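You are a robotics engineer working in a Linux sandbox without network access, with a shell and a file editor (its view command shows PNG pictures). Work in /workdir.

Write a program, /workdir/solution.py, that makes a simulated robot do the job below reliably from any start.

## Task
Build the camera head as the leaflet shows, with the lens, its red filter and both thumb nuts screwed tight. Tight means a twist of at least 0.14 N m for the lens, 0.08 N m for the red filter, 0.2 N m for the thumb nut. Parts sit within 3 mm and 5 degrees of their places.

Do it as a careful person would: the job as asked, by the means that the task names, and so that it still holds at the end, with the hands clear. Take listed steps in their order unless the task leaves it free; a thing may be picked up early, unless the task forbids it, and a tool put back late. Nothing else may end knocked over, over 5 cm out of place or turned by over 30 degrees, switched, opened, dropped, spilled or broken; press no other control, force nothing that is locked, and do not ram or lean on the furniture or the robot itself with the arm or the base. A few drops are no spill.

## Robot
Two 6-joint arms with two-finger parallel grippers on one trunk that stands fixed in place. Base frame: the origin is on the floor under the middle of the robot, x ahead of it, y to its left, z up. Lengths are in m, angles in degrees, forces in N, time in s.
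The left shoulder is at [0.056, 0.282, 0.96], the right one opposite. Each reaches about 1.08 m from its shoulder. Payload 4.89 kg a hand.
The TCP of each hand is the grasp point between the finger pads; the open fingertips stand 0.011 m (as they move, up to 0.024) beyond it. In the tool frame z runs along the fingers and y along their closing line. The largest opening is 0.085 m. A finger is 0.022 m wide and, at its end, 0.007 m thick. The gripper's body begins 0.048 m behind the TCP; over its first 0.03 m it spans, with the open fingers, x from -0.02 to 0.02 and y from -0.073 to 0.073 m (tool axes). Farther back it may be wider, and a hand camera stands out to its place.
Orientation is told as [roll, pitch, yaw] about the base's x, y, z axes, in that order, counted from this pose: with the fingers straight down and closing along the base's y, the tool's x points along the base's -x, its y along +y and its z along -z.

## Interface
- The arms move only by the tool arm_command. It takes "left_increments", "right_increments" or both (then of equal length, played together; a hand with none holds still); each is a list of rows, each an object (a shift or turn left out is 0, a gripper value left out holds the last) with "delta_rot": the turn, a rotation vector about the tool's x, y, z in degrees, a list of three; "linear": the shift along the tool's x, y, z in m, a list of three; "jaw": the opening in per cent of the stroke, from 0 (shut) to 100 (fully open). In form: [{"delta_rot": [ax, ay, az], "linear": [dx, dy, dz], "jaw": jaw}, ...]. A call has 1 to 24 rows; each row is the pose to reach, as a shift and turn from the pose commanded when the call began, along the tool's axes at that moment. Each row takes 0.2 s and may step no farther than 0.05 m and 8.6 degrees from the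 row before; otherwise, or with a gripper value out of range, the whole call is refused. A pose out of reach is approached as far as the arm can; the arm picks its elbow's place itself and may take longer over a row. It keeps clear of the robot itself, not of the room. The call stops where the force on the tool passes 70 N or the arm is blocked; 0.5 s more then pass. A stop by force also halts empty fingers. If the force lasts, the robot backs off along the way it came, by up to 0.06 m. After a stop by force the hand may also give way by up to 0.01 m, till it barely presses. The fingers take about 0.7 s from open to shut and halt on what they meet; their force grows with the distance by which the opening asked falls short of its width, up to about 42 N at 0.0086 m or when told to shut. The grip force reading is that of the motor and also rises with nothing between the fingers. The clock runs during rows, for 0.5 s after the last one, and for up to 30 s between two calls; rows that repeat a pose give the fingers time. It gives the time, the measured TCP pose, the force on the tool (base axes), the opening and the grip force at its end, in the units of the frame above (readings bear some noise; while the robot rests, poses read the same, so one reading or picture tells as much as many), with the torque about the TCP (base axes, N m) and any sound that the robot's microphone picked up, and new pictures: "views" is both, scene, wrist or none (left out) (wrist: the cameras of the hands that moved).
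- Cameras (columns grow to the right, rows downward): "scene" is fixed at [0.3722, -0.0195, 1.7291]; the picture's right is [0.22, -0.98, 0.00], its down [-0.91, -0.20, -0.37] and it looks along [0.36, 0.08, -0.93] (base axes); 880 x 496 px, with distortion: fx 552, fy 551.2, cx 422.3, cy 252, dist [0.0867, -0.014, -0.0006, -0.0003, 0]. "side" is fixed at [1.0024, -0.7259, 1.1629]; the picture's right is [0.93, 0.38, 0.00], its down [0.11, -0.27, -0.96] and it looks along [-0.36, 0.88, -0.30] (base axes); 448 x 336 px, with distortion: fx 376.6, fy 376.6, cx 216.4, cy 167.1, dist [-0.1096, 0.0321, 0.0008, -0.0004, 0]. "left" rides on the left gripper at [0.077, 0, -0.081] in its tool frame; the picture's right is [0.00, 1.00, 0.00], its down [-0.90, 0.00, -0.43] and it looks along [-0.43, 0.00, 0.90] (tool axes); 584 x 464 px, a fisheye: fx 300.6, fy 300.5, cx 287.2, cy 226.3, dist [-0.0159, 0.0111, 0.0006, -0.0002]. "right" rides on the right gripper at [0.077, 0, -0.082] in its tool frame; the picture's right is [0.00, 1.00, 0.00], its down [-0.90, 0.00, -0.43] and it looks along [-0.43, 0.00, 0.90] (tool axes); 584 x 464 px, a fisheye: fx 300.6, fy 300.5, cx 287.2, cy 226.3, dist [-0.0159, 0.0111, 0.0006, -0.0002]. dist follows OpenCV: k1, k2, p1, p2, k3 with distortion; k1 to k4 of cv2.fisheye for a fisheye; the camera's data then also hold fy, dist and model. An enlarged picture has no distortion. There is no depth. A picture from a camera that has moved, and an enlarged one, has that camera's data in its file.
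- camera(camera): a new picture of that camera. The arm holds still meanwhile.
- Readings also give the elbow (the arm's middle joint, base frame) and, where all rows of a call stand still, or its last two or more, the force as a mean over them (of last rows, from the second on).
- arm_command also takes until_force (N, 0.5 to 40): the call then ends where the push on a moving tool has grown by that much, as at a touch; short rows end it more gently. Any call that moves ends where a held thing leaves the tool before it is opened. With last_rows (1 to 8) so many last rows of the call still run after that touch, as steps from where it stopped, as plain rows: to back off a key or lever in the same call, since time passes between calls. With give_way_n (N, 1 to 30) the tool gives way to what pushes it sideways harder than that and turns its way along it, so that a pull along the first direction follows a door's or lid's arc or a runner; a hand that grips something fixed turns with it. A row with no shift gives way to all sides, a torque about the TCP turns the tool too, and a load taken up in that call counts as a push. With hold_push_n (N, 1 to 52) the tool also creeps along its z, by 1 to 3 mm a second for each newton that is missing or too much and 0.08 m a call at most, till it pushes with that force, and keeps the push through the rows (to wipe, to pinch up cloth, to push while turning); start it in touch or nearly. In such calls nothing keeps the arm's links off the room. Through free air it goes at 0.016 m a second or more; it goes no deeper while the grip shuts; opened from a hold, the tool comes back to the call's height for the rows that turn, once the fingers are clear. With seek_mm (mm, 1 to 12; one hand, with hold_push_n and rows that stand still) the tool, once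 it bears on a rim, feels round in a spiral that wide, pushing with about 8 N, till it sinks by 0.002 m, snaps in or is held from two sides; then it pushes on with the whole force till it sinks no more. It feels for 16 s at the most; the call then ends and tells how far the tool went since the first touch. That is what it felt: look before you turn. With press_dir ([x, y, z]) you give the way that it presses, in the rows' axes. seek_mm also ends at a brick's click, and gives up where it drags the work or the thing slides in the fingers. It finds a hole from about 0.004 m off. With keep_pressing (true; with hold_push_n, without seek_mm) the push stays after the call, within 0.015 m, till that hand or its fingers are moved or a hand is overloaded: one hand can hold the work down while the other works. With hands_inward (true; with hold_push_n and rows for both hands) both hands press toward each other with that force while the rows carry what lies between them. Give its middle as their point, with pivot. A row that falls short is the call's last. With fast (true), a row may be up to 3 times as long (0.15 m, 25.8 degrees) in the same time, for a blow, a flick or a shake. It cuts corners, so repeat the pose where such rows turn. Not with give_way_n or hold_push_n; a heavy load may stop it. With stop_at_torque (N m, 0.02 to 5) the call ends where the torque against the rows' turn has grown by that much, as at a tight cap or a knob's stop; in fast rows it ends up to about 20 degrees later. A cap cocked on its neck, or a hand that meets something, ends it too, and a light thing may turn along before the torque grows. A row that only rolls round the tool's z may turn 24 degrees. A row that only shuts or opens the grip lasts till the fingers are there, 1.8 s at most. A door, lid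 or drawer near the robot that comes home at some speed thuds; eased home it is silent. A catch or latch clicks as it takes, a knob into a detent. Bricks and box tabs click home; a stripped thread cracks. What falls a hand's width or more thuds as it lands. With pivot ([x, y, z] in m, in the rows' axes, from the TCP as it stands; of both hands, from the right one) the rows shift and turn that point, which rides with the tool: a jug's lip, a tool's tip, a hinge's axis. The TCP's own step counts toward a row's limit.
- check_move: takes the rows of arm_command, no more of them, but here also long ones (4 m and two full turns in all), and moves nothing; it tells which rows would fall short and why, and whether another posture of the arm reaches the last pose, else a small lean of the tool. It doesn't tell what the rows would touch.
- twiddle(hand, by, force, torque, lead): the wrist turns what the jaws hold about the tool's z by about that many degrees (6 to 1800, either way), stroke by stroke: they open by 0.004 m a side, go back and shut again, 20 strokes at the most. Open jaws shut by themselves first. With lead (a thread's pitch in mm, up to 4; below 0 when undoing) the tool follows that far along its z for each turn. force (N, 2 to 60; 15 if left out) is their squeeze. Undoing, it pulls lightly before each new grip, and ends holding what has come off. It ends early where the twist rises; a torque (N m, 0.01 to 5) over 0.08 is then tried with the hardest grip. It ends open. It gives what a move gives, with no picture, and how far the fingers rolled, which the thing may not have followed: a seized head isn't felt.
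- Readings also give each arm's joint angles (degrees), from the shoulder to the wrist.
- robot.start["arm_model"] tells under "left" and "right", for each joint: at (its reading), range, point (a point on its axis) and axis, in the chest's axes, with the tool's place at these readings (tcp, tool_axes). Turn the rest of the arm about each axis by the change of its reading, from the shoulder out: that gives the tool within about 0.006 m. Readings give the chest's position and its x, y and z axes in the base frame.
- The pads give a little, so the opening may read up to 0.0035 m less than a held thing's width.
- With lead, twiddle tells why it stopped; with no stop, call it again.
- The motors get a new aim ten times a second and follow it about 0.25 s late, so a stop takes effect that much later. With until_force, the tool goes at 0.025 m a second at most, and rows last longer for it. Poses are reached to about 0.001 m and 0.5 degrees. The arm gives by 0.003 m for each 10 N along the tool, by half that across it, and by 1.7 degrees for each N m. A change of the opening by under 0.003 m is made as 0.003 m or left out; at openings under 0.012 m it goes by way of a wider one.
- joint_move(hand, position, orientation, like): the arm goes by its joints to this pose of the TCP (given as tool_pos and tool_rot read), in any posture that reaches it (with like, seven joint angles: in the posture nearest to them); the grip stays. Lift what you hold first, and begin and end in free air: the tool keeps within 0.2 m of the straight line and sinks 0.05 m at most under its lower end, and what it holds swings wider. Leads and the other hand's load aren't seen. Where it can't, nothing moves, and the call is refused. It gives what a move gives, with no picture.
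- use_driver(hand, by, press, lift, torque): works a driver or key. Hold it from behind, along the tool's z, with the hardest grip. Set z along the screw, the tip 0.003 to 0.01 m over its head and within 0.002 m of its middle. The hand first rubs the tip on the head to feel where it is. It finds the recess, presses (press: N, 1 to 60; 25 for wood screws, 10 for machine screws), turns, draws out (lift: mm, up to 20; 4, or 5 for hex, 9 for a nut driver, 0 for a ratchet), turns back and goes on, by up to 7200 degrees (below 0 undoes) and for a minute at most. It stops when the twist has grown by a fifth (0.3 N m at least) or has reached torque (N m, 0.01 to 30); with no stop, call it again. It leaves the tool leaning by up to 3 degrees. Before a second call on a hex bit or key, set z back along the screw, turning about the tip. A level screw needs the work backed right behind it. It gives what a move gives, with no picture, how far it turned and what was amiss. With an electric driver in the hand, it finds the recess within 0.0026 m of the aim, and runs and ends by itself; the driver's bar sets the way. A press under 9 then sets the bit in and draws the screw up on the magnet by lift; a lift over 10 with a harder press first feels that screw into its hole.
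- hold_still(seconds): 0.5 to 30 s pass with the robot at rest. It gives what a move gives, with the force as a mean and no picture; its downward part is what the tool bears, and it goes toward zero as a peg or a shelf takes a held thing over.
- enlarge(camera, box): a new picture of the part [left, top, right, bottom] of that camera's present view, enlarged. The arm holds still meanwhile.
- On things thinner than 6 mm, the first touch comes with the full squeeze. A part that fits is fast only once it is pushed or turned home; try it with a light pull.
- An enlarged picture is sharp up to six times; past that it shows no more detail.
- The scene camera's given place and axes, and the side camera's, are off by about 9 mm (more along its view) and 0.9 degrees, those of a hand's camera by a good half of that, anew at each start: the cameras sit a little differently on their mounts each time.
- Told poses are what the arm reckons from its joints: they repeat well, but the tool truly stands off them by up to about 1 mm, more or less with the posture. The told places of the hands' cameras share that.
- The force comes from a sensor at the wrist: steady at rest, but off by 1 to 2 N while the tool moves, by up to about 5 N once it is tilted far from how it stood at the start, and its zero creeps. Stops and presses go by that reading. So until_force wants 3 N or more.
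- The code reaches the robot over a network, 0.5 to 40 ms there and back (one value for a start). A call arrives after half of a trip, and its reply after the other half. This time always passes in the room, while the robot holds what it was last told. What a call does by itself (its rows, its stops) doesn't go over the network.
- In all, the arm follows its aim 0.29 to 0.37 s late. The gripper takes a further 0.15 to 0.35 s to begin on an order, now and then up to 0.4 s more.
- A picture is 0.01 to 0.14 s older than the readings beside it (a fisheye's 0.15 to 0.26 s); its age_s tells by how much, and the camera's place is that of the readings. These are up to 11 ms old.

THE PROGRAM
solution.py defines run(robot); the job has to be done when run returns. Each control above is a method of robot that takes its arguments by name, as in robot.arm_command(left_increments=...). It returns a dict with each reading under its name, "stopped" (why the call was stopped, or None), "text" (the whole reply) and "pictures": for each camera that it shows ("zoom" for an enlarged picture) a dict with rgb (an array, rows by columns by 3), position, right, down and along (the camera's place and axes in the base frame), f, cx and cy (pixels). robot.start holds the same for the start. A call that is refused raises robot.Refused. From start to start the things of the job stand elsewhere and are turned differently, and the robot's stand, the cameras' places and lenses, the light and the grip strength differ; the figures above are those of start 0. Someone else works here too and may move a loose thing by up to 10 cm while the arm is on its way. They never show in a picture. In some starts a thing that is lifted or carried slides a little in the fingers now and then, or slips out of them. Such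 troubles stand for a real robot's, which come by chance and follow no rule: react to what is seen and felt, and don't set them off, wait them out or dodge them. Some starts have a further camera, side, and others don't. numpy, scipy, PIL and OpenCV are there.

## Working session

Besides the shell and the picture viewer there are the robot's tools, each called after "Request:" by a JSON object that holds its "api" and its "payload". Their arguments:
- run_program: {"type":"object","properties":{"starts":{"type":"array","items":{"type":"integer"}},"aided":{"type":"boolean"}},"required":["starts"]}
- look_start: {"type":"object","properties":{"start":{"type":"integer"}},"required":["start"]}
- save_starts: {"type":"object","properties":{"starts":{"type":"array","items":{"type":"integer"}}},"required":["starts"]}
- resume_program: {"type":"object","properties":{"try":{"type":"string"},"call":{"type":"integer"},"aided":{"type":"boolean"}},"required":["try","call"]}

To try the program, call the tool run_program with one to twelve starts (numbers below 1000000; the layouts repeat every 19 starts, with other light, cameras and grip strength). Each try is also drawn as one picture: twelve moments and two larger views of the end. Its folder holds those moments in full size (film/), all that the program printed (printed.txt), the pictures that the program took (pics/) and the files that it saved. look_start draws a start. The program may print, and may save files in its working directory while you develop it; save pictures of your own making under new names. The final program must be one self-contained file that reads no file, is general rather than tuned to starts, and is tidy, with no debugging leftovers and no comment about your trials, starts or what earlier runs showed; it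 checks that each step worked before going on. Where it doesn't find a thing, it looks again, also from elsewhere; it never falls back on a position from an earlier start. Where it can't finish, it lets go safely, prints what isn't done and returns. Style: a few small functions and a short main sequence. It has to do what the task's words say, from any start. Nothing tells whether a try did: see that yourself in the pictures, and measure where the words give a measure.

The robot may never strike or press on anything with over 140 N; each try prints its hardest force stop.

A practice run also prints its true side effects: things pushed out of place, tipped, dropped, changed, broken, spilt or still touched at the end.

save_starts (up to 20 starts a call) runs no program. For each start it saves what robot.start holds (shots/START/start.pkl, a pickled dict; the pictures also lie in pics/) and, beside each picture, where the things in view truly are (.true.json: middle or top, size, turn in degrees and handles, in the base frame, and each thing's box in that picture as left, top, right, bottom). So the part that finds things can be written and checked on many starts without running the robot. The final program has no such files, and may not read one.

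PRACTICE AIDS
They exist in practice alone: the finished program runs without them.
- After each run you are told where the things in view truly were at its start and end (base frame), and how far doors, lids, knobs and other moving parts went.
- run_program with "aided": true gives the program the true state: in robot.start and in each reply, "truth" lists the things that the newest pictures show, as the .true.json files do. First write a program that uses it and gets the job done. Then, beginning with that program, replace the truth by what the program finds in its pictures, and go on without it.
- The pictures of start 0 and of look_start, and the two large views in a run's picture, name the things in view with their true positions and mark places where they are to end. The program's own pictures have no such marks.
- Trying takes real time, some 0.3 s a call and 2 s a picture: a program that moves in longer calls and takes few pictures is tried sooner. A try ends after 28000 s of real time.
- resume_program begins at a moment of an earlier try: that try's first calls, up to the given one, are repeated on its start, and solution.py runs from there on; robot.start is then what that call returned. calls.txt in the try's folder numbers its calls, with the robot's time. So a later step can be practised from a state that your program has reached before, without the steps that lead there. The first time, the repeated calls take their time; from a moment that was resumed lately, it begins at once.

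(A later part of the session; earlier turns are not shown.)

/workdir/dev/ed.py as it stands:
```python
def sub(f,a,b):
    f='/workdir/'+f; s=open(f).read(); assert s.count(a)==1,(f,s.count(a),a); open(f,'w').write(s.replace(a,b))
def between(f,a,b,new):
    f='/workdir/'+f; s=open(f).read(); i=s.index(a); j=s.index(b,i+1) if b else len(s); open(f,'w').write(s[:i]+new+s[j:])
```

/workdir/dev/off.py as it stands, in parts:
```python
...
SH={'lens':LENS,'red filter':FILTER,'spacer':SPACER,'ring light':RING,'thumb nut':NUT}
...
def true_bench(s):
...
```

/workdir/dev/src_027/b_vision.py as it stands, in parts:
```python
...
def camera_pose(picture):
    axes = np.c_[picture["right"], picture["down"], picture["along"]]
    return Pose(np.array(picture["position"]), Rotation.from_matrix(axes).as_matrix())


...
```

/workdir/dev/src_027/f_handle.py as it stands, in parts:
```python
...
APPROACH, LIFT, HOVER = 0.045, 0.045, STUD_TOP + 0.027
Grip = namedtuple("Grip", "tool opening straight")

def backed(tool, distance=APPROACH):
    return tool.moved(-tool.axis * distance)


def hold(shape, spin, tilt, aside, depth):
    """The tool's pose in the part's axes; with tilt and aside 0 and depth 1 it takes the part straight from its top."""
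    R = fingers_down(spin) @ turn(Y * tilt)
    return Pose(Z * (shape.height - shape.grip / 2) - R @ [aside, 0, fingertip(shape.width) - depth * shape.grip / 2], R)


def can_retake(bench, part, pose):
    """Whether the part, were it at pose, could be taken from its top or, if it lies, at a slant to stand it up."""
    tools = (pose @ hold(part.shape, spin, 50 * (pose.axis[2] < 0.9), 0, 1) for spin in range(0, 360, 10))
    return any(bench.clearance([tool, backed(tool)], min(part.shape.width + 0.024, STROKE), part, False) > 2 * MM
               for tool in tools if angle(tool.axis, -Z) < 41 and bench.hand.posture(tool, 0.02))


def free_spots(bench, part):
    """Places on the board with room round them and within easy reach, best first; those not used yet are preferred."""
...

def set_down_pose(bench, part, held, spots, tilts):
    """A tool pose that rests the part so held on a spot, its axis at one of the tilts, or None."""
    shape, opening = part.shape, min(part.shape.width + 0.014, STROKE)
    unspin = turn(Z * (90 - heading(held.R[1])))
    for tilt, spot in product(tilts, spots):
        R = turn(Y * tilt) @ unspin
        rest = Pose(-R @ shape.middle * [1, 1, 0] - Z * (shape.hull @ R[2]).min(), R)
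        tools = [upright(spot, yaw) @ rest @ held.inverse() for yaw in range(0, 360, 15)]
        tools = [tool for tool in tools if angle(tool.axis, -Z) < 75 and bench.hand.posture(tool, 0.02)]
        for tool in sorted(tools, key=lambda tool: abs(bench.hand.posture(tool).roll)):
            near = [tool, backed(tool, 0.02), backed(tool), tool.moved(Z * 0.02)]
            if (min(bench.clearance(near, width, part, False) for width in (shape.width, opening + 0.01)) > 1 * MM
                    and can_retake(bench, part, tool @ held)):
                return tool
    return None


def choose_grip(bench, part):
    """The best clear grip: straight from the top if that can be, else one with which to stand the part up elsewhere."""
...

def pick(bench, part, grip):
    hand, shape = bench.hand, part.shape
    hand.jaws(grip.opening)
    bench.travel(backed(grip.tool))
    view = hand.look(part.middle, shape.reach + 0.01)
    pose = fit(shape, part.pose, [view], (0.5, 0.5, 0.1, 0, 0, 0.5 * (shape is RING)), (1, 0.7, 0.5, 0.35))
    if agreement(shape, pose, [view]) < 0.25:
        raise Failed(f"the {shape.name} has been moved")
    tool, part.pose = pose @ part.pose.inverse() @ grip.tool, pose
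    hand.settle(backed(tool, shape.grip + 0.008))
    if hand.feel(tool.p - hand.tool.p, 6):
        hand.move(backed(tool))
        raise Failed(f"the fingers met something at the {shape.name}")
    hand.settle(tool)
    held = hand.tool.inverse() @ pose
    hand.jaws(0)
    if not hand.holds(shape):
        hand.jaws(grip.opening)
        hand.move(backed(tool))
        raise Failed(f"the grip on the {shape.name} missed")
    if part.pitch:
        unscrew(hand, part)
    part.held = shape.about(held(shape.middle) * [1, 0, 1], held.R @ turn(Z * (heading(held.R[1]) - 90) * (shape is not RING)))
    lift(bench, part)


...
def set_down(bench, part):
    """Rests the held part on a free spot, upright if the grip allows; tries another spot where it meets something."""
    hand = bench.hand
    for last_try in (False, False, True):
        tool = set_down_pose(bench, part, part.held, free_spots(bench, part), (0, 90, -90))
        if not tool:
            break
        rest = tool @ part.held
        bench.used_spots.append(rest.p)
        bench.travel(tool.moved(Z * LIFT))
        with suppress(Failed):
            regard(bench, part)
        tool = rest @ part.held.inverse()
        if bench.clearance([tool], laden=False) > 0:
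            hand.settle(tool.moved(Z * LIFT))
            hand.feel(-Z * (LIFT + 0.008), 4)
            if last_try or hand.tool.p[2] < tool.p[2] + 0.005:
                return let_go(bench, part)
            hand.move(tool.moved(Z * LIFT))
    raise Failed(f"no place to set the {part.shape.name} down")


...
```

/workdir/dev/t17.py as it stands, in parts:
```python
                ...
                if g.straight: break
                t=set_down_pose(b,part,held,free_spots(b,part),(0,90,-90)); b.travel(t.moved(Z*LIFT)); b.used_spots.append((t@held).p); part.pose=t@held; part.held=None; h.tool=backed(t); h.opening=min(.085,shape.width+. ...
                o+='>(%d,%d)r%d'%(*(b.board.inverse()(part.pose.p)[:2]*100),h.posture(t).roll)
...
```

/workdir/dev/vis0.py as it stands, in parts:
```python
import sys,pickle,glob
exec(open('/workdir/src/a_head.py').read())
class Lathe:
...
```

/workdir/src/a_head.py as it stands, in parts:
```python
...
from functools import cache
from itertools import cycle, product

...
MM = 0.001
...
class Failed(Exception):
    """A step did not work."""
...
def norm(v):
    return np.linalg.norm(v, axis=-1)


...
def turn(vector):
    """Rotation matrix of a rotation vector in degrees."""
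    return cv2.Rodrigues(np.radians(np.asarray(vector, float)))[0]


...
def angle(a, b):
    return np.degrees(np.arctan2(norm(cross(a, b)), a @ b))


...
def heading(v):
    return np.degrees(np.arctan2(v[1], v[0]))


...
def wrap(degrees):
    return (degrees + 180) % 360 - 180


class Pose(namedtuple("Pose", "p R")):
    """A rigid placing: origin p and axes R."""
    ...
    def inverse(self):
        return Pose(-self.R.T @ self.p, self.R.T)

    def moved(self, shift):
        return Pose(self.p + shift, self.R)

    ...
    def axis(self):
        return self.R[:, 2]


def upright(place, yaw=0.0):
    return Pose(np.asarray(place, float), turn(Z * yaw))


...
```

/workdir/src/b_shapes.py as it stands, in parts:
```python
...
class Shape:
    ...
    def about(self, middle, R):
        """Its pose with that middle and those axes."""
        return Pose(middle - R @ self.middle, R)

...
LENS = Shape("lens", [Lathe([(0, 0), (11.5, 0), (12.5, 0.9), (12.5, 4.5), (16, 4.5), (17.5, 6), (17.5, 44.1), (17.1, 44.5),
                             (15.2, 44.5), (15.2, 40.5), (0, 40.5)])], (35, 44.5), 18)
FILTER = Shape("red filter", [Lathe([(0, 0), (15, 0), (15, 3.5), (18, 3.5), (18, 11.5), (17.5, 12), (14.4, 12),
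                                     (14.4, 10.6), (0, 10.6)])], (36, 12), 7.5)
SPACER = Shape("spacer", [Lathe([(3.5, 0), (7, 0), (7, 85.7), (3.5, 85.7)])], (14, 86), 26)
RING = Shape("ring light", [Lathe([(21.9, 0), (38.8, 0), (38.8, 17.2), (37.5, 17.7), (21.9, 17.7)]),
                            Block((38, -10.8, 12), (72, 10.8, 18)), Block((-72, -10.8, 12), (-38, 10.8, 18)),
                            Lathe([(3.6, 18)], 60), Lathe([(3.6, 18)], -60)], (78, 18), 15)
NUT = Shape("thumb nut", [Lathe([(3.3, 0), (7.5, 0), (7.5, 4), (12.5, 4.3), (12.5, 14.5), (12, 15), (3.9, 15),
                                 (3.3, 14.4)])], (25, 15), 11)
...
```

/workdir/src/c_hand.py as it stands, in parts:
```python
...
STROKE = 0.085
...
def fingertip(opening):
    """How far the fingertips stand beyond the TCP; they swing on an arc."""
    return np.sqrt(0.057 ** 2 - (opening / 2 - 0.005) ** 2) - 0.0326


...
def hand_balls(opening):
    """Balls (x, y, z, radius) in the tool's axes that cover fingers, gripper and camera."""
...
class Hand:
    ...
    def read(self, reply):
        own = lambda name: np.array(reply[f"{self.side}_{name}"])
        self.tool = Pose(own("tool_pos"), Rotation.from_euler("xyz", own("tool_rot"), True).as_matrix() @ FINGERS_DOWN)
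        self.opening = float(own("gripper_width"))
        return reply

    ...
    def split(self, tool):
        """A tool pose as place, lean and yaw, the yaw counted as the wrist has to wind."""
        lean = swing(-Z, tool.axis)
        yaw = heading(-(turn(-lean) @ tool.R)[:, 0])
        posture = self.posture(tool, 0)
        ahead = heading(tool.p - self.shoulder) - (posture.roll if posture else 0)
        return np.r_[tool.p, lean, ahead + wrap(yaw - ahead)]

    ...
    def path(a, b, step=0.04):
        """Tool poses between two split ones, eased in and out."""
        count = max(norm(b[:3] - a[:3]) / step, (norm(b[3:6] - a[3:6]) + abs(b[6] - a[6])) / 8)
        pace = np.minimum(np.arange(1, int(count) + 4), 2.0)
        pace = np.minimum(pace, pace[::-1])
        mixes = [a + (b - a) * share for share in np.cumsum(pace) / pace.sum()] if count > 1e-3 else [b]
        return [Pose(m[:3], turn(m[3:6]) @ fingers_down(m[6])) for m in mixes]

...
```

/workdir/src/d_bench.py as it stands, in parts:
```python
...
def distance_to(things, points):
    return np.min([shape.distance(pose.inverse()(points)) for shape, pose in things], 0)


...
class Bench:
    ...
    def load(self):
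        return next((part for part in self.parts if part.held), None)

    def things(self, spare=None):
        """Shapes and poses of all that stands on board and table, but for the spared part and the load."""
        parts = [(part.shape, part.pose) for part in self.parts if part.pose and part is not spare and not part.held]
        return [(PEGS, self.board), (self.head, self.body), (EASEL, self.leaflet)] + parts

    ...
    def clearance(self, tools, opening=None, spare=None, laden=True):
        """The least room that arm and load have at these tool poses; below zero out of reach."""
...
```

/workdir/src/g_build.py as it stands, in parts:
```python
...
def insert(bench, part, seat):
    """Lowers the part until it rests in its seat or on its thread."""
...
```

View /workdir/dev/v.png

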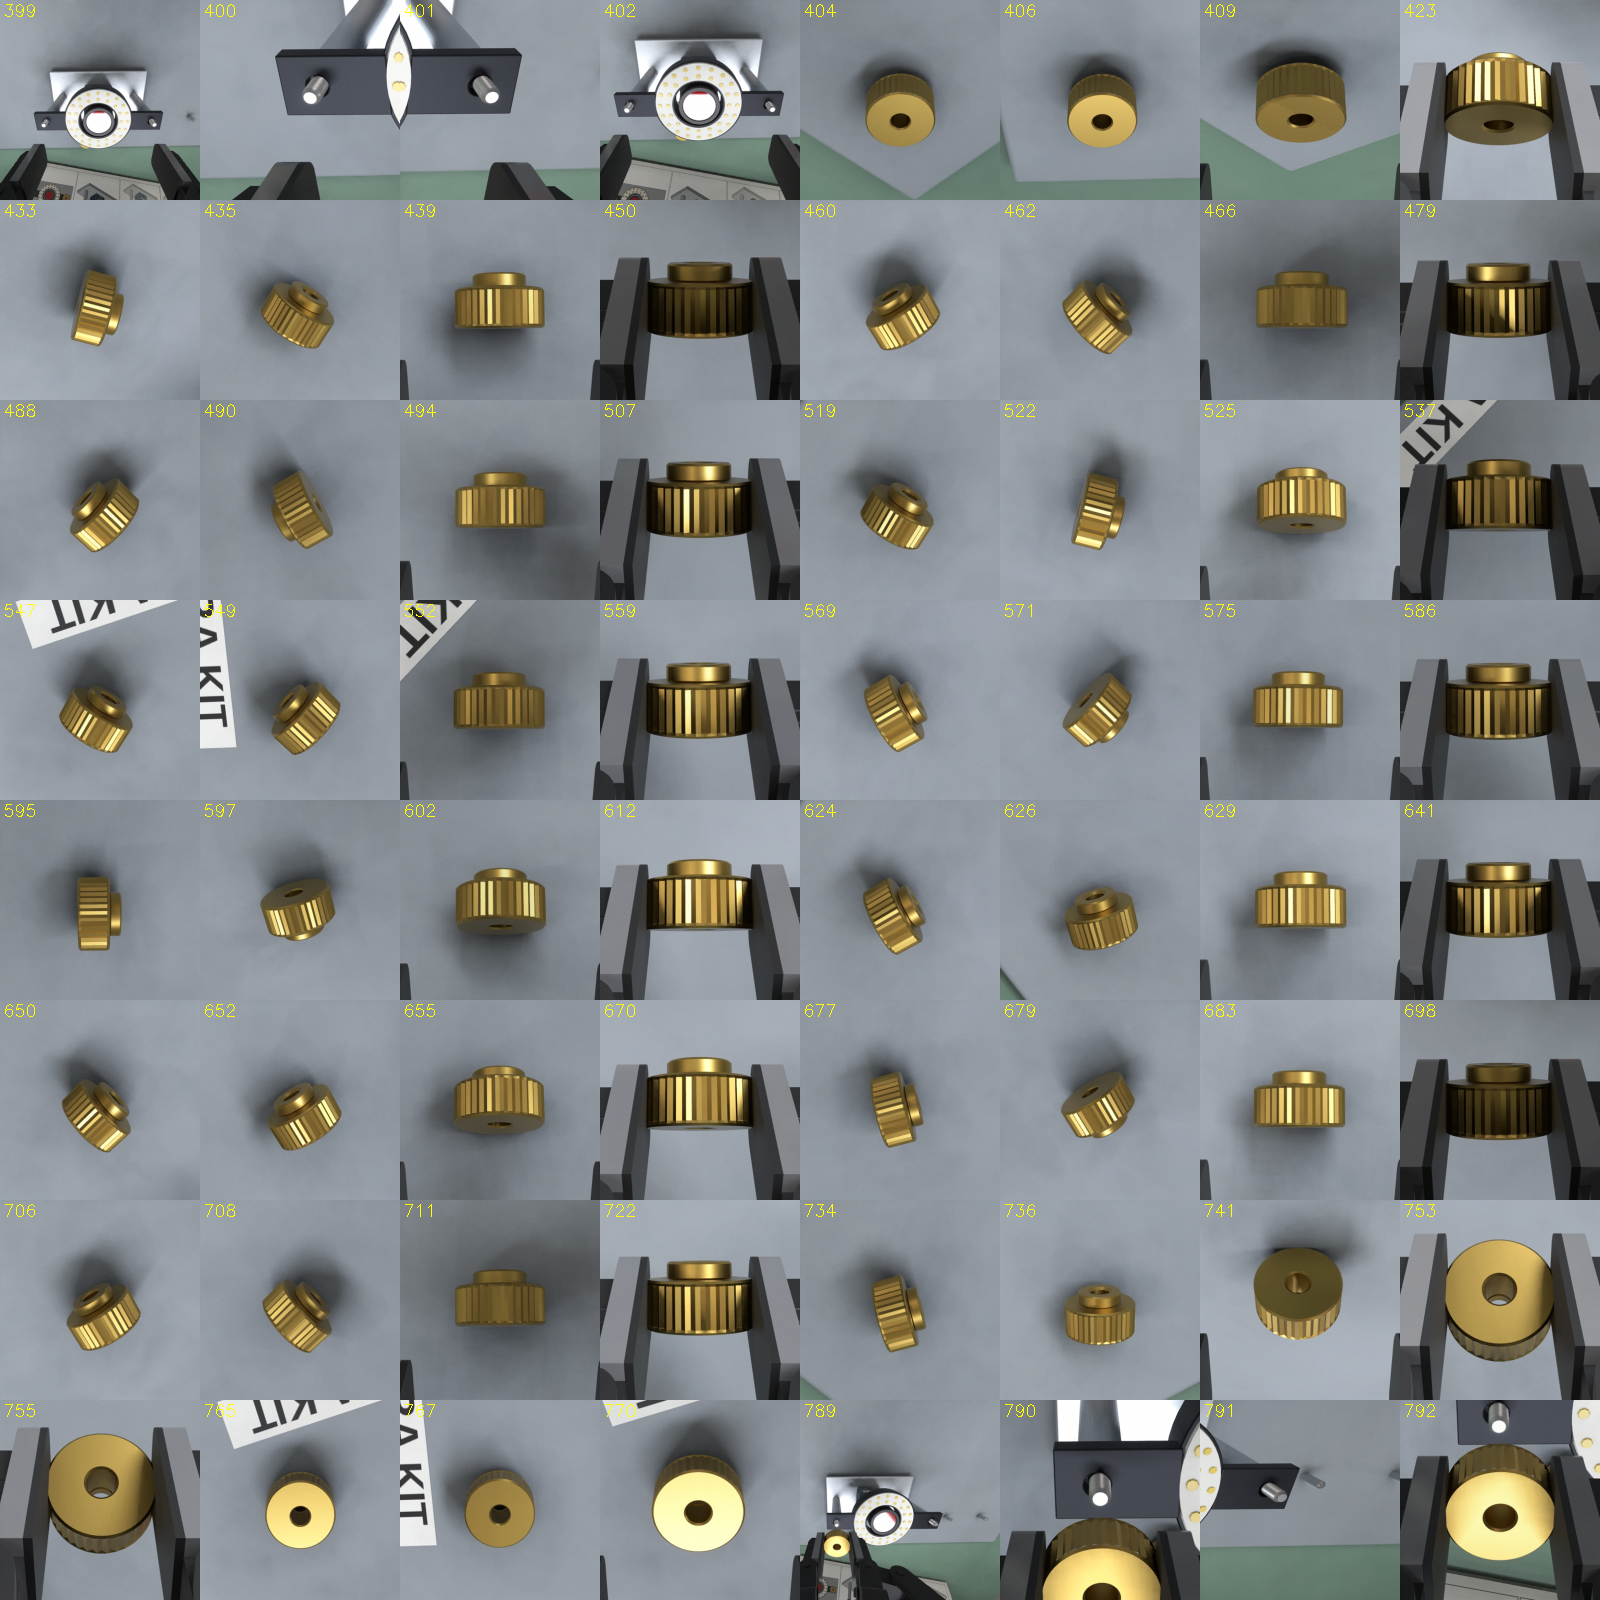

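```bash
cd /workdir; cat runs/033_start97/pics/450_zoom.json; python3 - <<'E'
exec(open('/workdir/dev/off.py').read())
for n in (409,423,439,450,466,479,494,507,525,537,552,559,741,753,755):
    j=json.load(open(f'runs/033_start97/pics/{n}_zoom.json')); c=camera_pose(j)
    f=json.load(open(f'runs/033_start97/pics/000_right.json')); 
    print(n,c.p*1000,c.axis,'lean of zoom axis',round(angle(c.axis,-Z)))
E
sed -n '363,396p' runs/033_start97/calls.txt | tr '\n' ';'
```

```text
{"position": [0.6216, -0.0609, 0.932], "right": [-0.7061, 0.7081, -0.0048], "down": [0.7063, 0.7037, -0.0774], "along": [-0.0513, -0.0581, -0.997], "f": 1565.4, "cx": 259.3, "cy": -2.0, "age_s": 0.228}409 [ 904.4 -209.7  849. ] [ 0.81  0.14 -0.57] lean of zoom axis 56
423 [ 735.8 -227.8  924.3] [ 0.    0.57 -0.82] lean of zoom axis 35
439 [ 735.  -183.5  926.4] [ 0.    0.08 -1.  ] lean of zoom axis 5
450 [621.6 -60.9 932. ] [-0.05 -0.06 -1.  ] lean of zoom axis 4
466 [638.7 -45.5 925.9] [-0.06 -0.06 -1.  ] lean of zoom axis 5
479 [639.9   5.9 932.8] [-0.02 -0.08 -1.  ] lean of zoom axis 4
494 [645.9  27.2 925.9] [-0.02 -0.07 -1.  ] lean of zoom axis 4
507 [ 753.  -223.5  933.2] [-0.07  0.04 -1.  ] lean of zoom axis 4
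525 [ 797.9 -251.   923.2] [-0.21  0.13 -0.97] lean of zoom axis 14
537 [555.4 -25.  934.9] [-0.25 -0.   -0.97] lean of zoom axis 15
552 [556.3 -25.2 925.8] [-0.08 -0.   -1.  ] lean of zoom axis 5
559 [ 842.1 -214.6  932.4] [-0.03  0.06 -1.  ] lean of zoom axis 4
741 [ 935.  -465.2  852.5] [-0.22  0.78 -0.59] lean of zoom axis 54
753 [ 777.4 -276.7  927.1] [-0.14  0.55 -0.83] lean of zoom axis 34
755 [546.7 -73.1 925.5] [ 0.    0.58 -0.82] lean of zoom axis 35
363 825.6 s enlarge;364 828.0 s arm_command;365 830.9 s arm_command;366 830.9 s enlarge;367 832.5 s arm_command;368 833.9 s arm_command;369 835.3 s arm_command;370 836.7 s arm_command;371 838.1 s arm_command;372 839.7 s arm_command;373 841.1 s arm_command;374 842.5 s arm_command;375 843.7 s arm_command;376 845.9 s arm_command;377 851.7 s arm_command;378 852.9 s arm_command;379 852.9 s enlarge;380 856.5 s arm_command;381 857.9 s arm_command;382 859.3 s arm_command;383 860.7 s arm_command;384 863.5 s arm_command;385 864.8 s arm_command;386 866.7 s arm_command;387 872.2 s arm_command;388 873.4 s arm_command;389 873.4 s enlarge;390 877.0 s arm_command;391 877.0 s enlarge;392 894.3 s arm_command;393 897.5 s arm_command;394 897.5 s enlarge;395 899.1 s arm_command;396 900.5 s arm_command;
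```

```bash
cd /workdir; cat > dev/t20.py <<'E'
exec(open('/workdir/dev/off.py').read())
rng=np.random.default_rng(int(sys.argv[1])); u=rng.uniform
def at_set_down(b,part):
    return set_down_pose(b,part,part.held,free_spots(b,part),(0,90,-90),*([2.5*MM] if set_down_pose.__code__.co_argcount>5 else []))
for shape in [SH[n] for n in sys.argv[3].split(',')]:
  for att in (90,180,0):
    if shape is SPACER and att==180: continue
    res=[]; t0=time.time()
    for k in range(int(sys.argv[2])):
        b=true_bench(int(rng.integers(19))); h=b.hand
        part=[p for p in b.parts if p.shape is shape][0]
        while att:
            R=turn(Z*u(0,360))@turn(X*att); c=b.board([u(-.28,.28),u(-.14,.14),0])
            pose=shape.about(c,R); pose=pose.moved(Z*(.75-pose(shape.hull)[:,2].min()))
            if distance_to(b.things(part),pose(shape.hull)).min()>.02: part.pose=pose; break
        o=''
        try:
            for n in range(6):
                g=choose_grip(b,part); held=g.tool.inverse()@part.pose
                if g.straight: break
                o+='%d,'%round(np.degrees(np.arctan2(held.axis[0],-held.axis[2])))
                part.held=Pose(held.p+[u(-1,1)*MM,0,u(-1,1)*MM],held.R); h.opening=shape.width
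                t=at_set_down(b,part); part.pose=t@part.held; b.used_spots.append(part.pose.p); part.held=None
            else: o+='LOOP'
        except (Failed,TypeError) as e: o+='FAIL '+str(e)[:14]
        res.append(o)
    print(shape.name,att,'%.0fs'%(time.time()-t0),' | '.join(res),flush=True)
E
(python3 dev/t20.py 1 8 "thumb nut" & python3 dev/t20.py 2 6 "red filter,lens"; wait)
```

```text
red filter 90 35s -40, | -50, | -100,-40, | -40, | -50, | -60,-40,
thumb nut 90 59s 110,60, | -50,FAIL unsupported op | -30, | 60, | 70,60, | 60, | 60, | -30,
red filter 180 109s FAIL no clear grip  | FAIL no clear grip  | FAIL no clear grip  | FAIL no clear grip  | FAIL no clear grip  | FAIL no clear grip 
red filter 0 1s  |  |  |  |  | -20,
lens 90 2s 50, | 70, | -40, | 50, | -50, | 70,
thumb nut 180 116s FAIL no clear grip  | FAIL no clear grip  | FAIL no clear grip  | FAIL no clear grip  | FAIL no clear grip  | FAIL no clear grip  | FAIL no clear grip  | FAIL no clear grip 
thumb nut 0 1s  |  | -10, |  |  |  | -10, | 
lens 180 99s 140,40, | 140,40, | 140,FAIL unsupported op | 140,FAIL unsupported op | 140,40, | 140,40,
lens 0 7s 60, | -40, | -40, | -100,-40, | 70, | -100,-40,
```

```bash
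cd /workdir; cat > dev/sheet2.py <<'E'
# small tiles of every zoom picture in a run, in order
import sys,glob,os,cv2,numpy as np
ims=[]; size=int(sys.argv[1])
for d in sys.argv[2:]:
    d,a,b=(d.split(':')+['0','9999'])[:3]
    for f in sorted(glob.glob(f'/workdir/runs/{d}/pics/*_zoom.png'),key=lambda f:int(os.path.basename(f).split('_')[0])):
        n=int(os.path.basename(f).split('_')[0])
        if int(a)<=n<=int(b):
            im=cv2.resize(cv2.imread(f),(size,size),interpolation=cv2.INTER_AREA); cv2.putText(im,str(n),(2,11),0,.38,(0,255,255),1); ims.append(im)
    cols=1600//size; ims+=[ims[0]*0]*(-len(ims)%cols)
cv2.imwrite('/workdir/dev/v.png',np.vstack([np.hstack(ims[i:i+cols]) for i in range(0,len(ims),cols)]))
E
python3 dev/sheet2.py 80 033_start98:70:999 033_start99:70:999 033_start100:70:999 033_start101:70:999
```

```text
(no output)
```

View /workdir/dev/v.png

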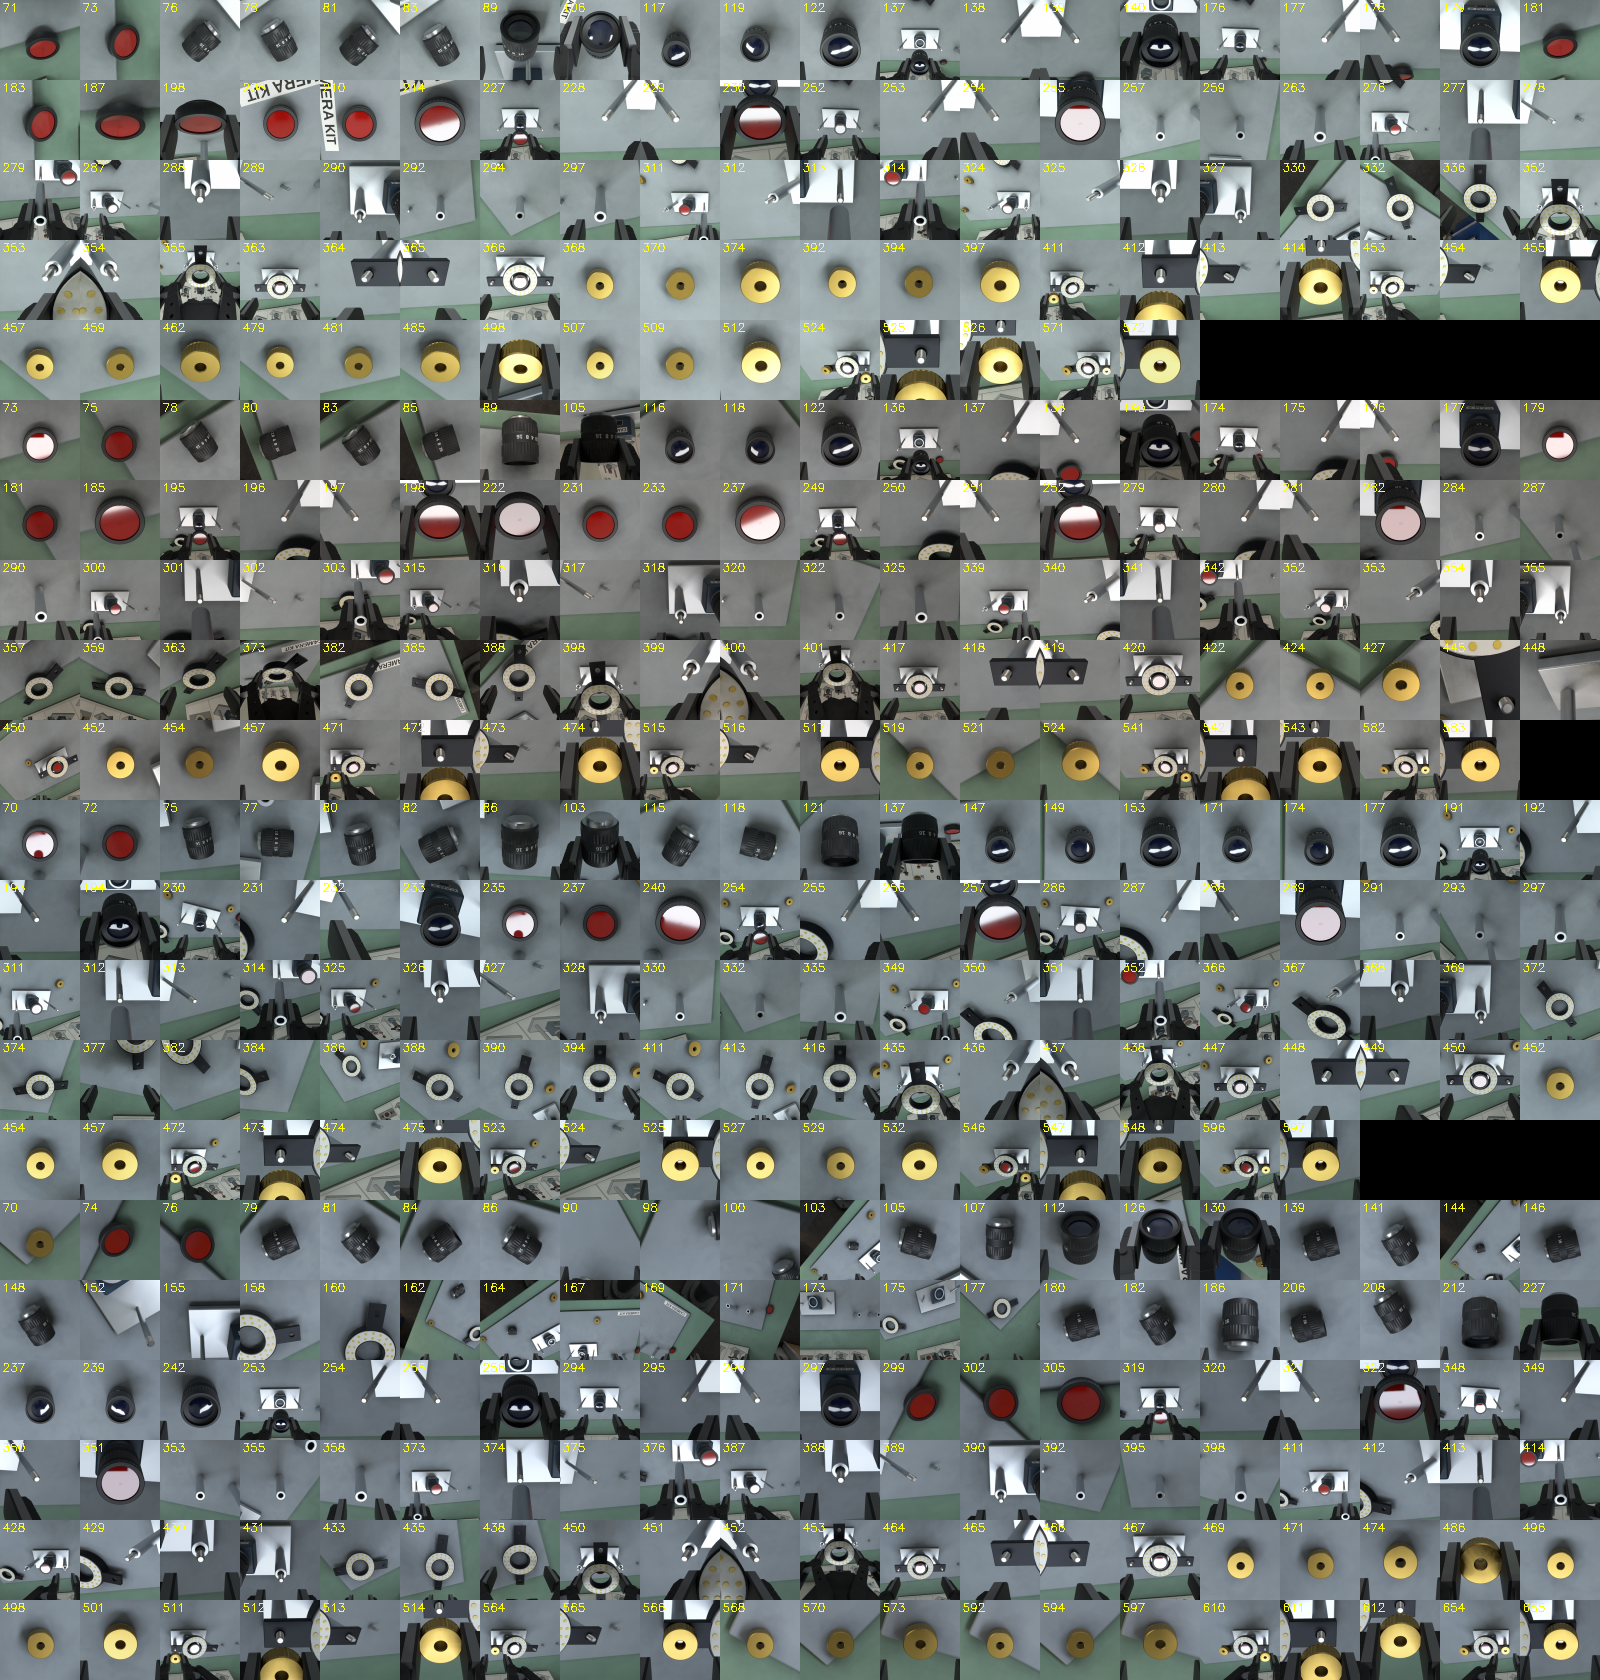

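```bash
cd /workdir; cat > dev/t21.py <<'E'
exec(open('/workdir/dev/off.py').read())
def floor(shape,tool,att):
    best=-1
    for a in ([att] if att%180==0 else [90,-90]):
        R=turn(Y*a); z0=(shape.hull@R[2]).min(); c=9
        for w in (shape.width,shape.width+.014):
            B=hand_balls(round(w,3)); c=min(c,(tool(B[:,:3])@R[2]-z0-B[:,3]).min())
        best=max(best,c)
    return best*1000
def overlap(shape,tool):
    p=tool.inverse()(np.outer(np.linspace(shape.height-shape.grip,shape.height,50),Z))
    return ((abs(p[:,0])<.010)&(p[:,2]<fingertip(shape.width)-.001)).mean()*shape.grip*1000
for shape in (NUT,FILTER,LENS,SPACER):
  for a,b in ((180,90),(90,0),(0,0)):
    print(shape.name,a,b)
    for tilt in range(-180,180,10):
        if a==0 and not 0<abs(tilt)<=50: continue
        o=[]
        for aside in range(-9,10,3):
            for depth in (1,.5,0):
                t=hold(shape,0,tilt,aside*MM,depth); c=min(floor(shape,t,a),floor(shape,t,b)); ov=overlap(shape,t)
                if c>1.2 and ov>3.9: o.append((ov+2*min(c,3),aside,depth,c,ov))
        if o: print('  ',tilt,' '.join('(%d %.1f c%.1f o%.0f)'%x[1:] for x in sorted(o)[::-1][:6]))
E
python3 dev/t21.py | head -64
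```

```text
thumb nut 180 90
   -130 (-6 0.0 c1.6 o4)
thumb nut 90 0
   -40 (0 0.0 c2.4 o4) (3 0.0 c1.8 o4)
   -30 (-3 0.0 c2.1 o4)
   50 (-3 0.5 c1.4 o8) (-3 0.0 c3.4 o4) (-6 0.0 c1.6 o4)
thumb nut 0 0
   -40 (6 1.0 c2.1 o11) (6 0.5 c4.2 o8) (9 1.0 c4.0 o7) (9 0.5 c6.1 o7) (3 0.5 c2.3 o8) (9 0.0 c8.2 o4)
   -30 (6 1.0 c2.2 o11) (9 1.0 c3.7 o7) (9 0.5 c6.1 o7) (6 0.5 c4.6 o7) (3 0.5 c3.1 o7) (0 0.5 c1.6 o7)
   -20 (6 1.0 c2.6 o10) (9 1.0 c3.6 o8) (3 1.0 c1.6 o10) (9 0.5 c6.2 o7) (6 0.5 c5.2 o7) (3 0.5 c4.2 o7)
   -10 (9 1.0 c3.7 o10) (6 1.0 c3.2 o10) (3 1.0 c2.7 o10) (0 1.0 c2.2 o10) (9 0.5 c6.4 o7) (6 0.5 c5.9 o7)
   10 (-6 1.0 c3.2 o10) (-9 1.0 c3.7 o10) (-3 1.0 c2.7 o10) (0 1.0 c2.2 o10) (9 0.5 c3.3 o7) (6 0.5 c3.8 o7)
   20 (-6 1.0 c2.6 o10) (-9 1.0 c3.6 o8) (-3 1.0 c1.6 o10) (0 0.5 c3.2 o7) (-3 0.5 c4.2 o7) (-6 0.5 c5.2 o7)
   30 (-6 1.0 c2.2 o11) (-3 0.5 c3.1 o7) (-6 0.5 c4.6 o7) (-9 1.0 c3.7 o7) (-9 0.5 c6.1 o7) (0 0.5 c1.6 o7)
   40 (-6 1.0 c2.1 o11) (-6 0.5 c4.2 o8) (-9 1.0 c4.0 o7) (-9 0.5 c6.1 o7) (-3 0.5 c2.3 o8) (-3 0.0 c4.4 o4)
   50 (-6 1.0 c2.1 o11) (-6 0.5 c3.9 o8) (-9 1.0 c4.4 o7) (-9 0.5 c6.2 o7) (-3 0.5 c1.6 o8) (-3 0.0 c3.4 o4)
red filter 180 90
red filter 90 0
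   -40 (6 1.0 c2.2 o7) (6 0.5 c3.6 o5) (3 0.5 c1.7 o5) (9 0.5 c1.5 o5)
   50 (-6 1.0 c2.0 o8) (-6 0.5 c3.2 o5) (-9 0.5 c3.7 o5) (-9 1.0 c2.3 o5)
   60 (-9 0.5 c1.6 o5)
red filter 0 0
   -40 (6 1.0 c2.2 o7) (9 1.0 c4.1 o5) (9 0.5 c5.5 o5) (6 0.5 c3.6 o5) (3 0.5 c1.7 o5)
   -30 (6 1.0 c2.5 o7) (9 1.0 c4.0 o6) (9 0.5 c5.6 o5) (6 0.5 c4.1 o5) (3 0.5 c2.6 o5)
   -20 (9 1.0 c4.0 o7) (6 1.0 c3.0 o7) (9 0.5 c5.8 o5) (6 0.5 c4.8 o5) (3 0.5 c3.8 o5) (3 1.0 c2.0 o7)
   -10 (9 1.0 c4.2 o6) (6 1.0 c3.7 o6) (3 1.0 c3.2 o6) (0 1.0 c2.6 o6) (-3 1.0 c2.1 o6) (9 0.5 c6.1 o5)
   10 (-3 1.0 c3.2 o6) (-6 1.0 c3.7 o6) (-9 1.0 c4.2 o6) (0 1.0 c2.6 o6) (3 1.0 c2.1 o6) (6 0.5 c3.5 o5)
   20 (-6 1.0 c3.0 o7) (-9 1.0 c4.0 o7) (-3 0.5 c3.8 o5) (-6 0.5 c4.8 o5) (-9 0.5 c5.8 o5) (-3 1.0 c2.0 o7)
   30 (-6 1.0 c2.5 o7) (-9 1.0 c4.0 o6) (-6 0.5 c4.1 o5) (-9 0.5 c5.6 o5) (-3 0.5 c2.6 o5)
   40 (-6 1.0 c2.2 o7) (-9 1.0 c4.1 o5) (-6 0.5 c3.6 o5) (-9 0.5 c5.5 o5) (-3 0.5 c1.7 o5)
   50 (-6 1.0 c2.0 o8) (-6 0.5 c3.2 o5) (-9 1.0 c4.3 o5) (-9 0.5 c5.5 o5)
lens 180 90
   -130 (-6 0.5 c2.3 o14) (-6 0.0 c5.2 o8) (-9 0.0 c4.6 o8) (-3 0.0 c2.9 o8)
   -120 (-9 0.0 c3.3 o7)
   140 (6 0.5 c1.6 o13) (6 0.0 c4.5 o8) (3 0.0 c3.9 o8) (9 0.0 c2.2 o8) (0 0.0 c1.9 o8)
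   150 (0 0.0 c3.5 o8) (-3 0.0 c2.0 o8) (3 0.0 c1.4 o8)
lens 90 0
   -50 (0 1.0 c3.5 o18) (-3 1.0 c5.5 o18) (3 1.0 c1.6 o18) (3 0.5 c5.1 o14) (0 0.5 c7.0 o14) (-3 0.5 c8.9 o14)
   -40 (0 1.0 c3.3 o18) (-3 1.0 c5.6 o18) (-6 1.0 c7.9 o15) (3 0.5 c3.9 o13) (0 0.5 c6.2 o13) (-3 0.5 c8.5 o13)
   -30 (-6 1.0 c4.7 o17) (-3 1.0 c2.1 o18) (-3 0.5 c4.4 o13) (-6 0.5 c7.0 o12) (-9 1.0 c7.3 o11) (0 0.5 c1.8 o13)
   40 (9 0.5 c2.7 o6) (6 0.0 c3.3 o5)
   50 (3 1.0 c5.5 o18) (0 1.0 c3.5 o18) (-3 1.0 c1.6 o18) (3 0.5 c8.9 o14) (0 0.5 c7.0 o14) (-3 0.5 c5.1 o14)
   60 (0 1.0 c4.2 o18) (3 1.0 c5.7 o17) (-3 1.0 c2.7 o17) (0 0.5 c8.1 o16) (-3 0.5 c6.6 o16) (3 0.5 c9.6 o15)
   70 (-3 0.5 c2.5 o16) (-6 1.0 c3.2 o13) (-6 0.5 c5.3 o13) (-9 0.5 c6.4 o10) (-9 1.0 c2.2 o10) (-3 0.0 c4.0 o6)
lens 0 0
   -50 (3 1.0 c13.2 o18) (0 1.0 c10.9 o18) (-3 1.0 c8.6 o18) (3 0.5 c16.1 o14) (0 0.5 c13.8 o14) (-3 0.5 c11.5 o14)
   -40 (3 1.0 c23.5 o18) (0 1.0 c21.5 o18) (-3 1.0 c19.6 o18) (6 1.0 c25.4 o15) (-6 1.0 c17.7 o15) (6 0.5 c28.8 o13)
   -30 (3 1.0 c23.7 o18) (0 1.0 c22.2 o18) (-3 1.0 c20.7 o18) (6 1.0 c25.2 o17) (-6 1.0 c19.2 o17) (6 0.5 c29.1 o13)
   -20 (6 1.0 c25.3 o17) (3 1.0 c24.3 o17) (0 1.0 c23.3 o17) (-3 1.0 c22.3 o17) (-6 1.0 c21.2 o17) (6 0.5 c29.6 o13)
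   -10 (6 1.0 c25.8 o17) (3 1.0 c25.2 o17) (0 1.0 c24.7 o17) (-3 1.0 c24.2 o17) (-6 1.0 c23.7 o17) (9 1.0 c26.3 o15)
   10 (6 1.0 c23.7 o17) (3 1.0 c24.2 o17) (0 1.0 c24.7 o17) (-3 1.0 c25.2 o17) (-6 1.0 c25.8 o17) (-9 1.0 c26.3 o15)
   20 (6 1.0 c21.2 o17) (3 1.0 c22.3 o17) (0 1.0 c23.3 o17) (-3 1.0 c24.3 o17) (-6 1.0 c25.3 o17) (6 0.5 c25.5 o13)
   30 (3 1.0 c20.7 o18) (0 1.0 c22.2 o18) (-3 1.0 c23.7 o18) (6 1.0 c19.2 o17) (-6 1.0 c25.2 o17) (3 0.5 c24.6 o13)
   40 (3 1.0 c19.6 o18) (0 1.0 c21.5 o18) (-3 1.0 c23.5 o18) (6 1.0 c17.7 o15) (-6 1.0 c25.4 o15) (3 0.5 c23.1 o13)
   50 (3 1.0 c19.0 o18) (0 1.0 c21.3 o18) (-3 1.0 c23.6 o18) (3 0.5 c21.9 o14) (0 0.5 c24.2 o14) (-3 0.5 c26.5 o14)
spacer 180 90
   -130 (3 0.0 c1.9 o7)
   140 (-6 0.0 c1.8 o5)
spacer 90 0
   -70 (3 0.0 c2.2 o10) (0 0.0 c3.2 o7) (-3 0.0 c2.5 o4)
   -60 (0 0.0 c1.5 o9) (-3 0.0 c3.0 o6)
   -50 (-3 0.0 c1.9 o7)
   -40 (-9 0.5 c1.3 o9) (-6 0.0 c3.2 o5)
   50 (3 0.0 c1.9 o7)
```

```bash
cd /workdir; python3 - <<'E'
import sys; sys.path.insert(0,'dev')
from ed import *
between('src/f_handle.py','def set_down_pose','def pick(','''def set_down_pose(bench, part, held, spots, tilts, drop):
    """A tool pose that rests the part so held on a spot, or by drop above it, its axis at one of the tilts; or None."""
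    shape, opening = part.shape, min(part.shape.width + 0.014, STROKE)
    unspin = turn(Z * (90 - heading(held.R[1])))
    for tilt, spot in product(tilts, spots):
        R = turn(Y * tilt) @ unspin
        rest = Pose(-R @ shape.middle * [1, 1, 0] + Z * (drop - (shape.hull @ R[2]).min()), R)
        tools = [upright(spot, yaw) @ rest @ held.inverse() for yaw in range(0, 360, 15)]
        tools = [tool for tool in tools if angle(tool.axis, -Z) < 75 and bench.hand.posture(tool, 0.02)]
        for tool in sorted(tools, key=lambda tool: abs(bench.hand.posture(tool).roll)):
            near = [tool, backed(tool, 0.02), backed(tool), tool.moved(Z * 0.02)]
            if (all(bench.clearance(near, width, part, False) > 1 * MM for width in (shape.width, opening + 0.01))
                    and can_retake(bench, part, (tool @ held).moved(-Z * drop))):
                return tool
    return None


def grip_options(bench, part):
    """The grips within reach, best first, each with its tilt, aside and depth."""
    shape, options = part.shape, []
    for spin, tilt in product(range(0, 360, 10), range(-180, 180, 10)):
        tool = part.pose @ hold(shape, spin, tilt, 0, 1)
        lean, posture = angle(tool.axis, -Z), bench.hand.posture(tool)
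        if lean < 66 and posture:
            cost = (lean ** 2 + min(tilt ** 2, 6000)) / 60 + abs(posture.roll) / 15 + 60 * abs(tool.R[2, 1])
            cost += 40 * abs(np.sin(np.radians(spin))) * (shape is RING)
            for (rank, bite), (tier, gap) in product(enumerate(BITES), enumerate((0.024, 0.014, 0.007))):
                straight = tilt == rank == 0
                options.append((cost + 15 * tier + 12 * rank - 150 * straight, spin, (tilt, *bite), gap, straight))
    for _, spin, way, gap, straight in sorted(options):
        yield Grip(part.pose @ hold(shape, spin, *way), min(shape.width + gap, STROKE), straight), way


def choose_grip(bench, part):
    """The best clear grip: straight from the top if that can be, else one with which to stand or lay the part elsewhere."""
    shape, spots = part.shape, free_spots(bench, part)

    def is_clear(tool, opening):
        checks = ([tool], opening), ([backed(tool, 0.02), backed(tool)], opening), ([tool, tool.moved(Z * LIFT)], shape.width, part)
        return all(bench.clearance(*check) > 1.2 * MM for check in checks)

    @cache
    def can_set_down(way, *rest):
        return set_down_pose(bench, part, hold(shape, 0, *way).inverse(), spots, *rest) is not None

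    clear = ((grip, way) for grip, way in grip_options(bench, part) if is_clear(grip.tool, grip.opening))
    for rest, options in zip(product(RESTS, (0, 4 * MM)), tee(clear, 4)):
        for grip, way in options:
            if grip.straight or can_set_down(way, *rest):
                return grip._replace(opening=min(grip.opening, shape.width + 0.014))
    raise Failed(f"no clear grip on the {shape.name}")


''')
sub('src/f_handle.py','''Grip = namedtuple''','''BITES = [(0, 1), (0, 0.6), (6 * MM, 1), (-6 * MM, 1), (6 * MM, 0.5), (-6 * MM, 0.5), (9 * MM, 0.3), (-9 * MM, 0.3)]  # aside, depth
RESTS = (0,), (90, -90)  # the tilts of a part that stands, and of one that lies
Grip = namedtuple''')
sub('src/f_handle.py','''        tool = set_down_pose(bench, part, part.held, free_spots(bench, part), (0, 90, -90))
''','''        spots = free_spots(bench, part)
        tools = (set_down_pose(bench, part, part.held, spots, *rest) for rest in product(RESTS, (0, 3 * MM, 6 * MM)))
        tool = next(filter(None, tools), None)
''')
sub('src/a_head.py','import cycle, product','import cycle, product, tee')
s=open('dev/off.py').read()
s+='''
def sdp(b,part,held):
    spots=free_spots(b,part)
    for rest in product(RESTS,(0,3*MM,6*MM)):
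        t=set_down_pose(b,part,held,spots,*rest)
        if t: b.drop=rest[1]; return t
'''
open('dev/off.py','w').write(s)
for f in ('t10','t17'):
    s=open(f'dev/{f}.py').read().replace('set_down_pose(b,part,held,free_spots(b,part),(0,90,-90))','sdp(b,part,held)').replace('part.pose=t@held;','part.pose=(t@held).moved(-Z*b.drop);'); open(f'dev/{f}.py','w').write(s)
s=open('dev/t20.py').read().replace('t=at_set_down(b,part); part.pose=t@part.held;',"t=sdp(b,part,part.held); part.pose=(t@part.held).moved(-Z*b.drop); o+='d%d '%(b.drop*1000) if b.drop else '';"); open('dev/t20.py','w').write(s)
E
(python3 dev/t20.py 1 10 "thumb nut,spacer" & python3 dev/t20.py 2 8 "red filter,lens"; wait)
```

```text
red filter 90 40s -40, | -50, | -100,-40, | -40, | -50, | -60,-40, | -40, | 60,
thumb nut 90 67s 110,60, | -50,d6  | -30, | 60, | 70,60, | 60, | 60, | -30, | 60, | -70,60,
red filter 180 136s 140,-50,d3  | 140,-50, | 140,-50, | 140,-50, | 140,-50,d3  | 140,-50, | 140,-50, | 140,-40,
red filter 0 1s  |  |  |  |  |  |  | 
lens 90 3s -50, | 70, | -50, | 40, | 40, | -40, | -40, | -40,
thumb nut 180 217s -120,d3 60, | -120,60, | -120,d3 60, | -130,d3 60, | 130,d3 60, | -120,60, | -120,60, | -120,60, | -130,d3 60, | -130,d3 60,
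thumb nut 0 1s  |  |  |  |  |  |  |  |  | -10,
lens 180 113s 140,40, | 140,50, | 140,50, | 140,40, | 140,-40, | FAIL no clear grip  | 140,50, | 140,40,
lens 0 6s -40, | -40, | 50, | 50, | -40, | -40, | -100,-40, | -50,
spacer 90 71s FAIL no clear grip  | 50, | FAIL no clear grip  | FAIL no clear grip  | 40, | 70, | 40, | 50, | FAIL no clear grip  | 50,
spacer 0 1s  |  |  |  |  |  |  |  |  | 
```

```bash
cd /workdir; cat > dev/t22.py <<'E'
exec(open('/workdir/dev/off.py').read())
rng=np.random.default_rng(5); u=rng.uniform; shape=SH[sys.argv[1]]
for k in range(int(sys.argv[2])):
    L=int(rng.integers(19)); b=true_bench(L); part=[p for p in b.parts if p.shape is shape][0]
    while 1:
        yaw=u(0,360); R=turn(Z*yaw)@turn(X*90); q=[u(-.28,.28),u(-.14,.14),0]; c=b.board(q)
        pose=shape.about(c,R); pose=pose.moved(Z*(.75-pose(shape.hull)[:,2].min()))
        if distance_to(b.things(part),pose(shape.hull)).min()>.02: part.pose=pose; break
    o=[]; t0=time.time()
    for flip in (0,180):
        part.pose=shape.about(c*[1,1,0]+Z*pose(shape.middle)[2],R@turn(X*flip))
        try:
            g=choose_grip(b,part); held=g.tool.inverse()@part.pose; o.append('%d'%np.degrees(np.arctan2(held.axis[0],-held.axis[2])))
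        except Failed: o.append('FAIL n=%d'%len(list(grip_options(b,part))))
        if shape is not SPACER: break
    print(L,np.round(q,2),'dist %.2f'%norm((c-b.hand.shoulder)[:2]),'rel yaw %d'%wrap(heading(pose.axis)-heading(c-b.hand.shoulder)),o,'%.0fs'%(time.time()-t0),flush=True)
E
python3 dev/t22.py spacer 16
```

```text
12 [-0.07 -0.03  0.  ] dist 0.68 rel yaw -106 ['50', '59'] 3s
15 [-0.25  0.14  0.  ] dist 0.80 rel yaw -128 ['FAIL n=4992', '70'] 5s
3 [ 0.1  -0.12  0.  ] dist 0.64 rel yaw 77 ['59', '50'] 2s
12 [0.1 0.1 0. ] dist 0.85 rel yaw -92 ['50', '50'] 1s
6 [ 0.21 -0.13  0.  ] dist 0.31 rel yaw -93 ['50', '50'] 1s
4 [-0.28  0.    0.  ] dist 0.75 rel yaw 110 ['59', '70'] 2s
6 [-0.1   0.09  0.  ] dist 0.49 rel yaw -33 ['-50', '49'] 1s
8 [-0.15 -0.14  0.  ] dist 0.51 rel yaw 47 ['50', '49'] 2s
5 [ 0.19 -0.04  0.  ] dist 0.76 rel yaw -73 ['50', '49'] 1s
17 [ 0.1  -0.01  0.  ] dist 0.72 rel yaw 126 ['50', '49'] 2s
18 [-0.22  0.05  0.  ] dist 0.84 rel yaw 92 ['50', '-70'] 2s
4 [0.12 0.03 0.  ] dist 0.82 rel yaw 21 ['FAIL n=4056', '50'] 14s
3 [-0.1  -0.03  0.  ] dist 0.65 rel yaw -135 ['50', '50'] 2s
17 [ 0.24 -0.05  0.  ] dist 0.73 rel yaw -128 ['50', '-50'] 1s
6 [ 0.18 -0.1   0.  ] dist 0.33 rel yaw 3 ['-40', 'FAIL n=3312'] 12s
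18 [-0.24  0.1   0.  ] dist 0.89 rel yaw 6 ['FAIL n=2808', 'FAIL n=3432'] 6s
```

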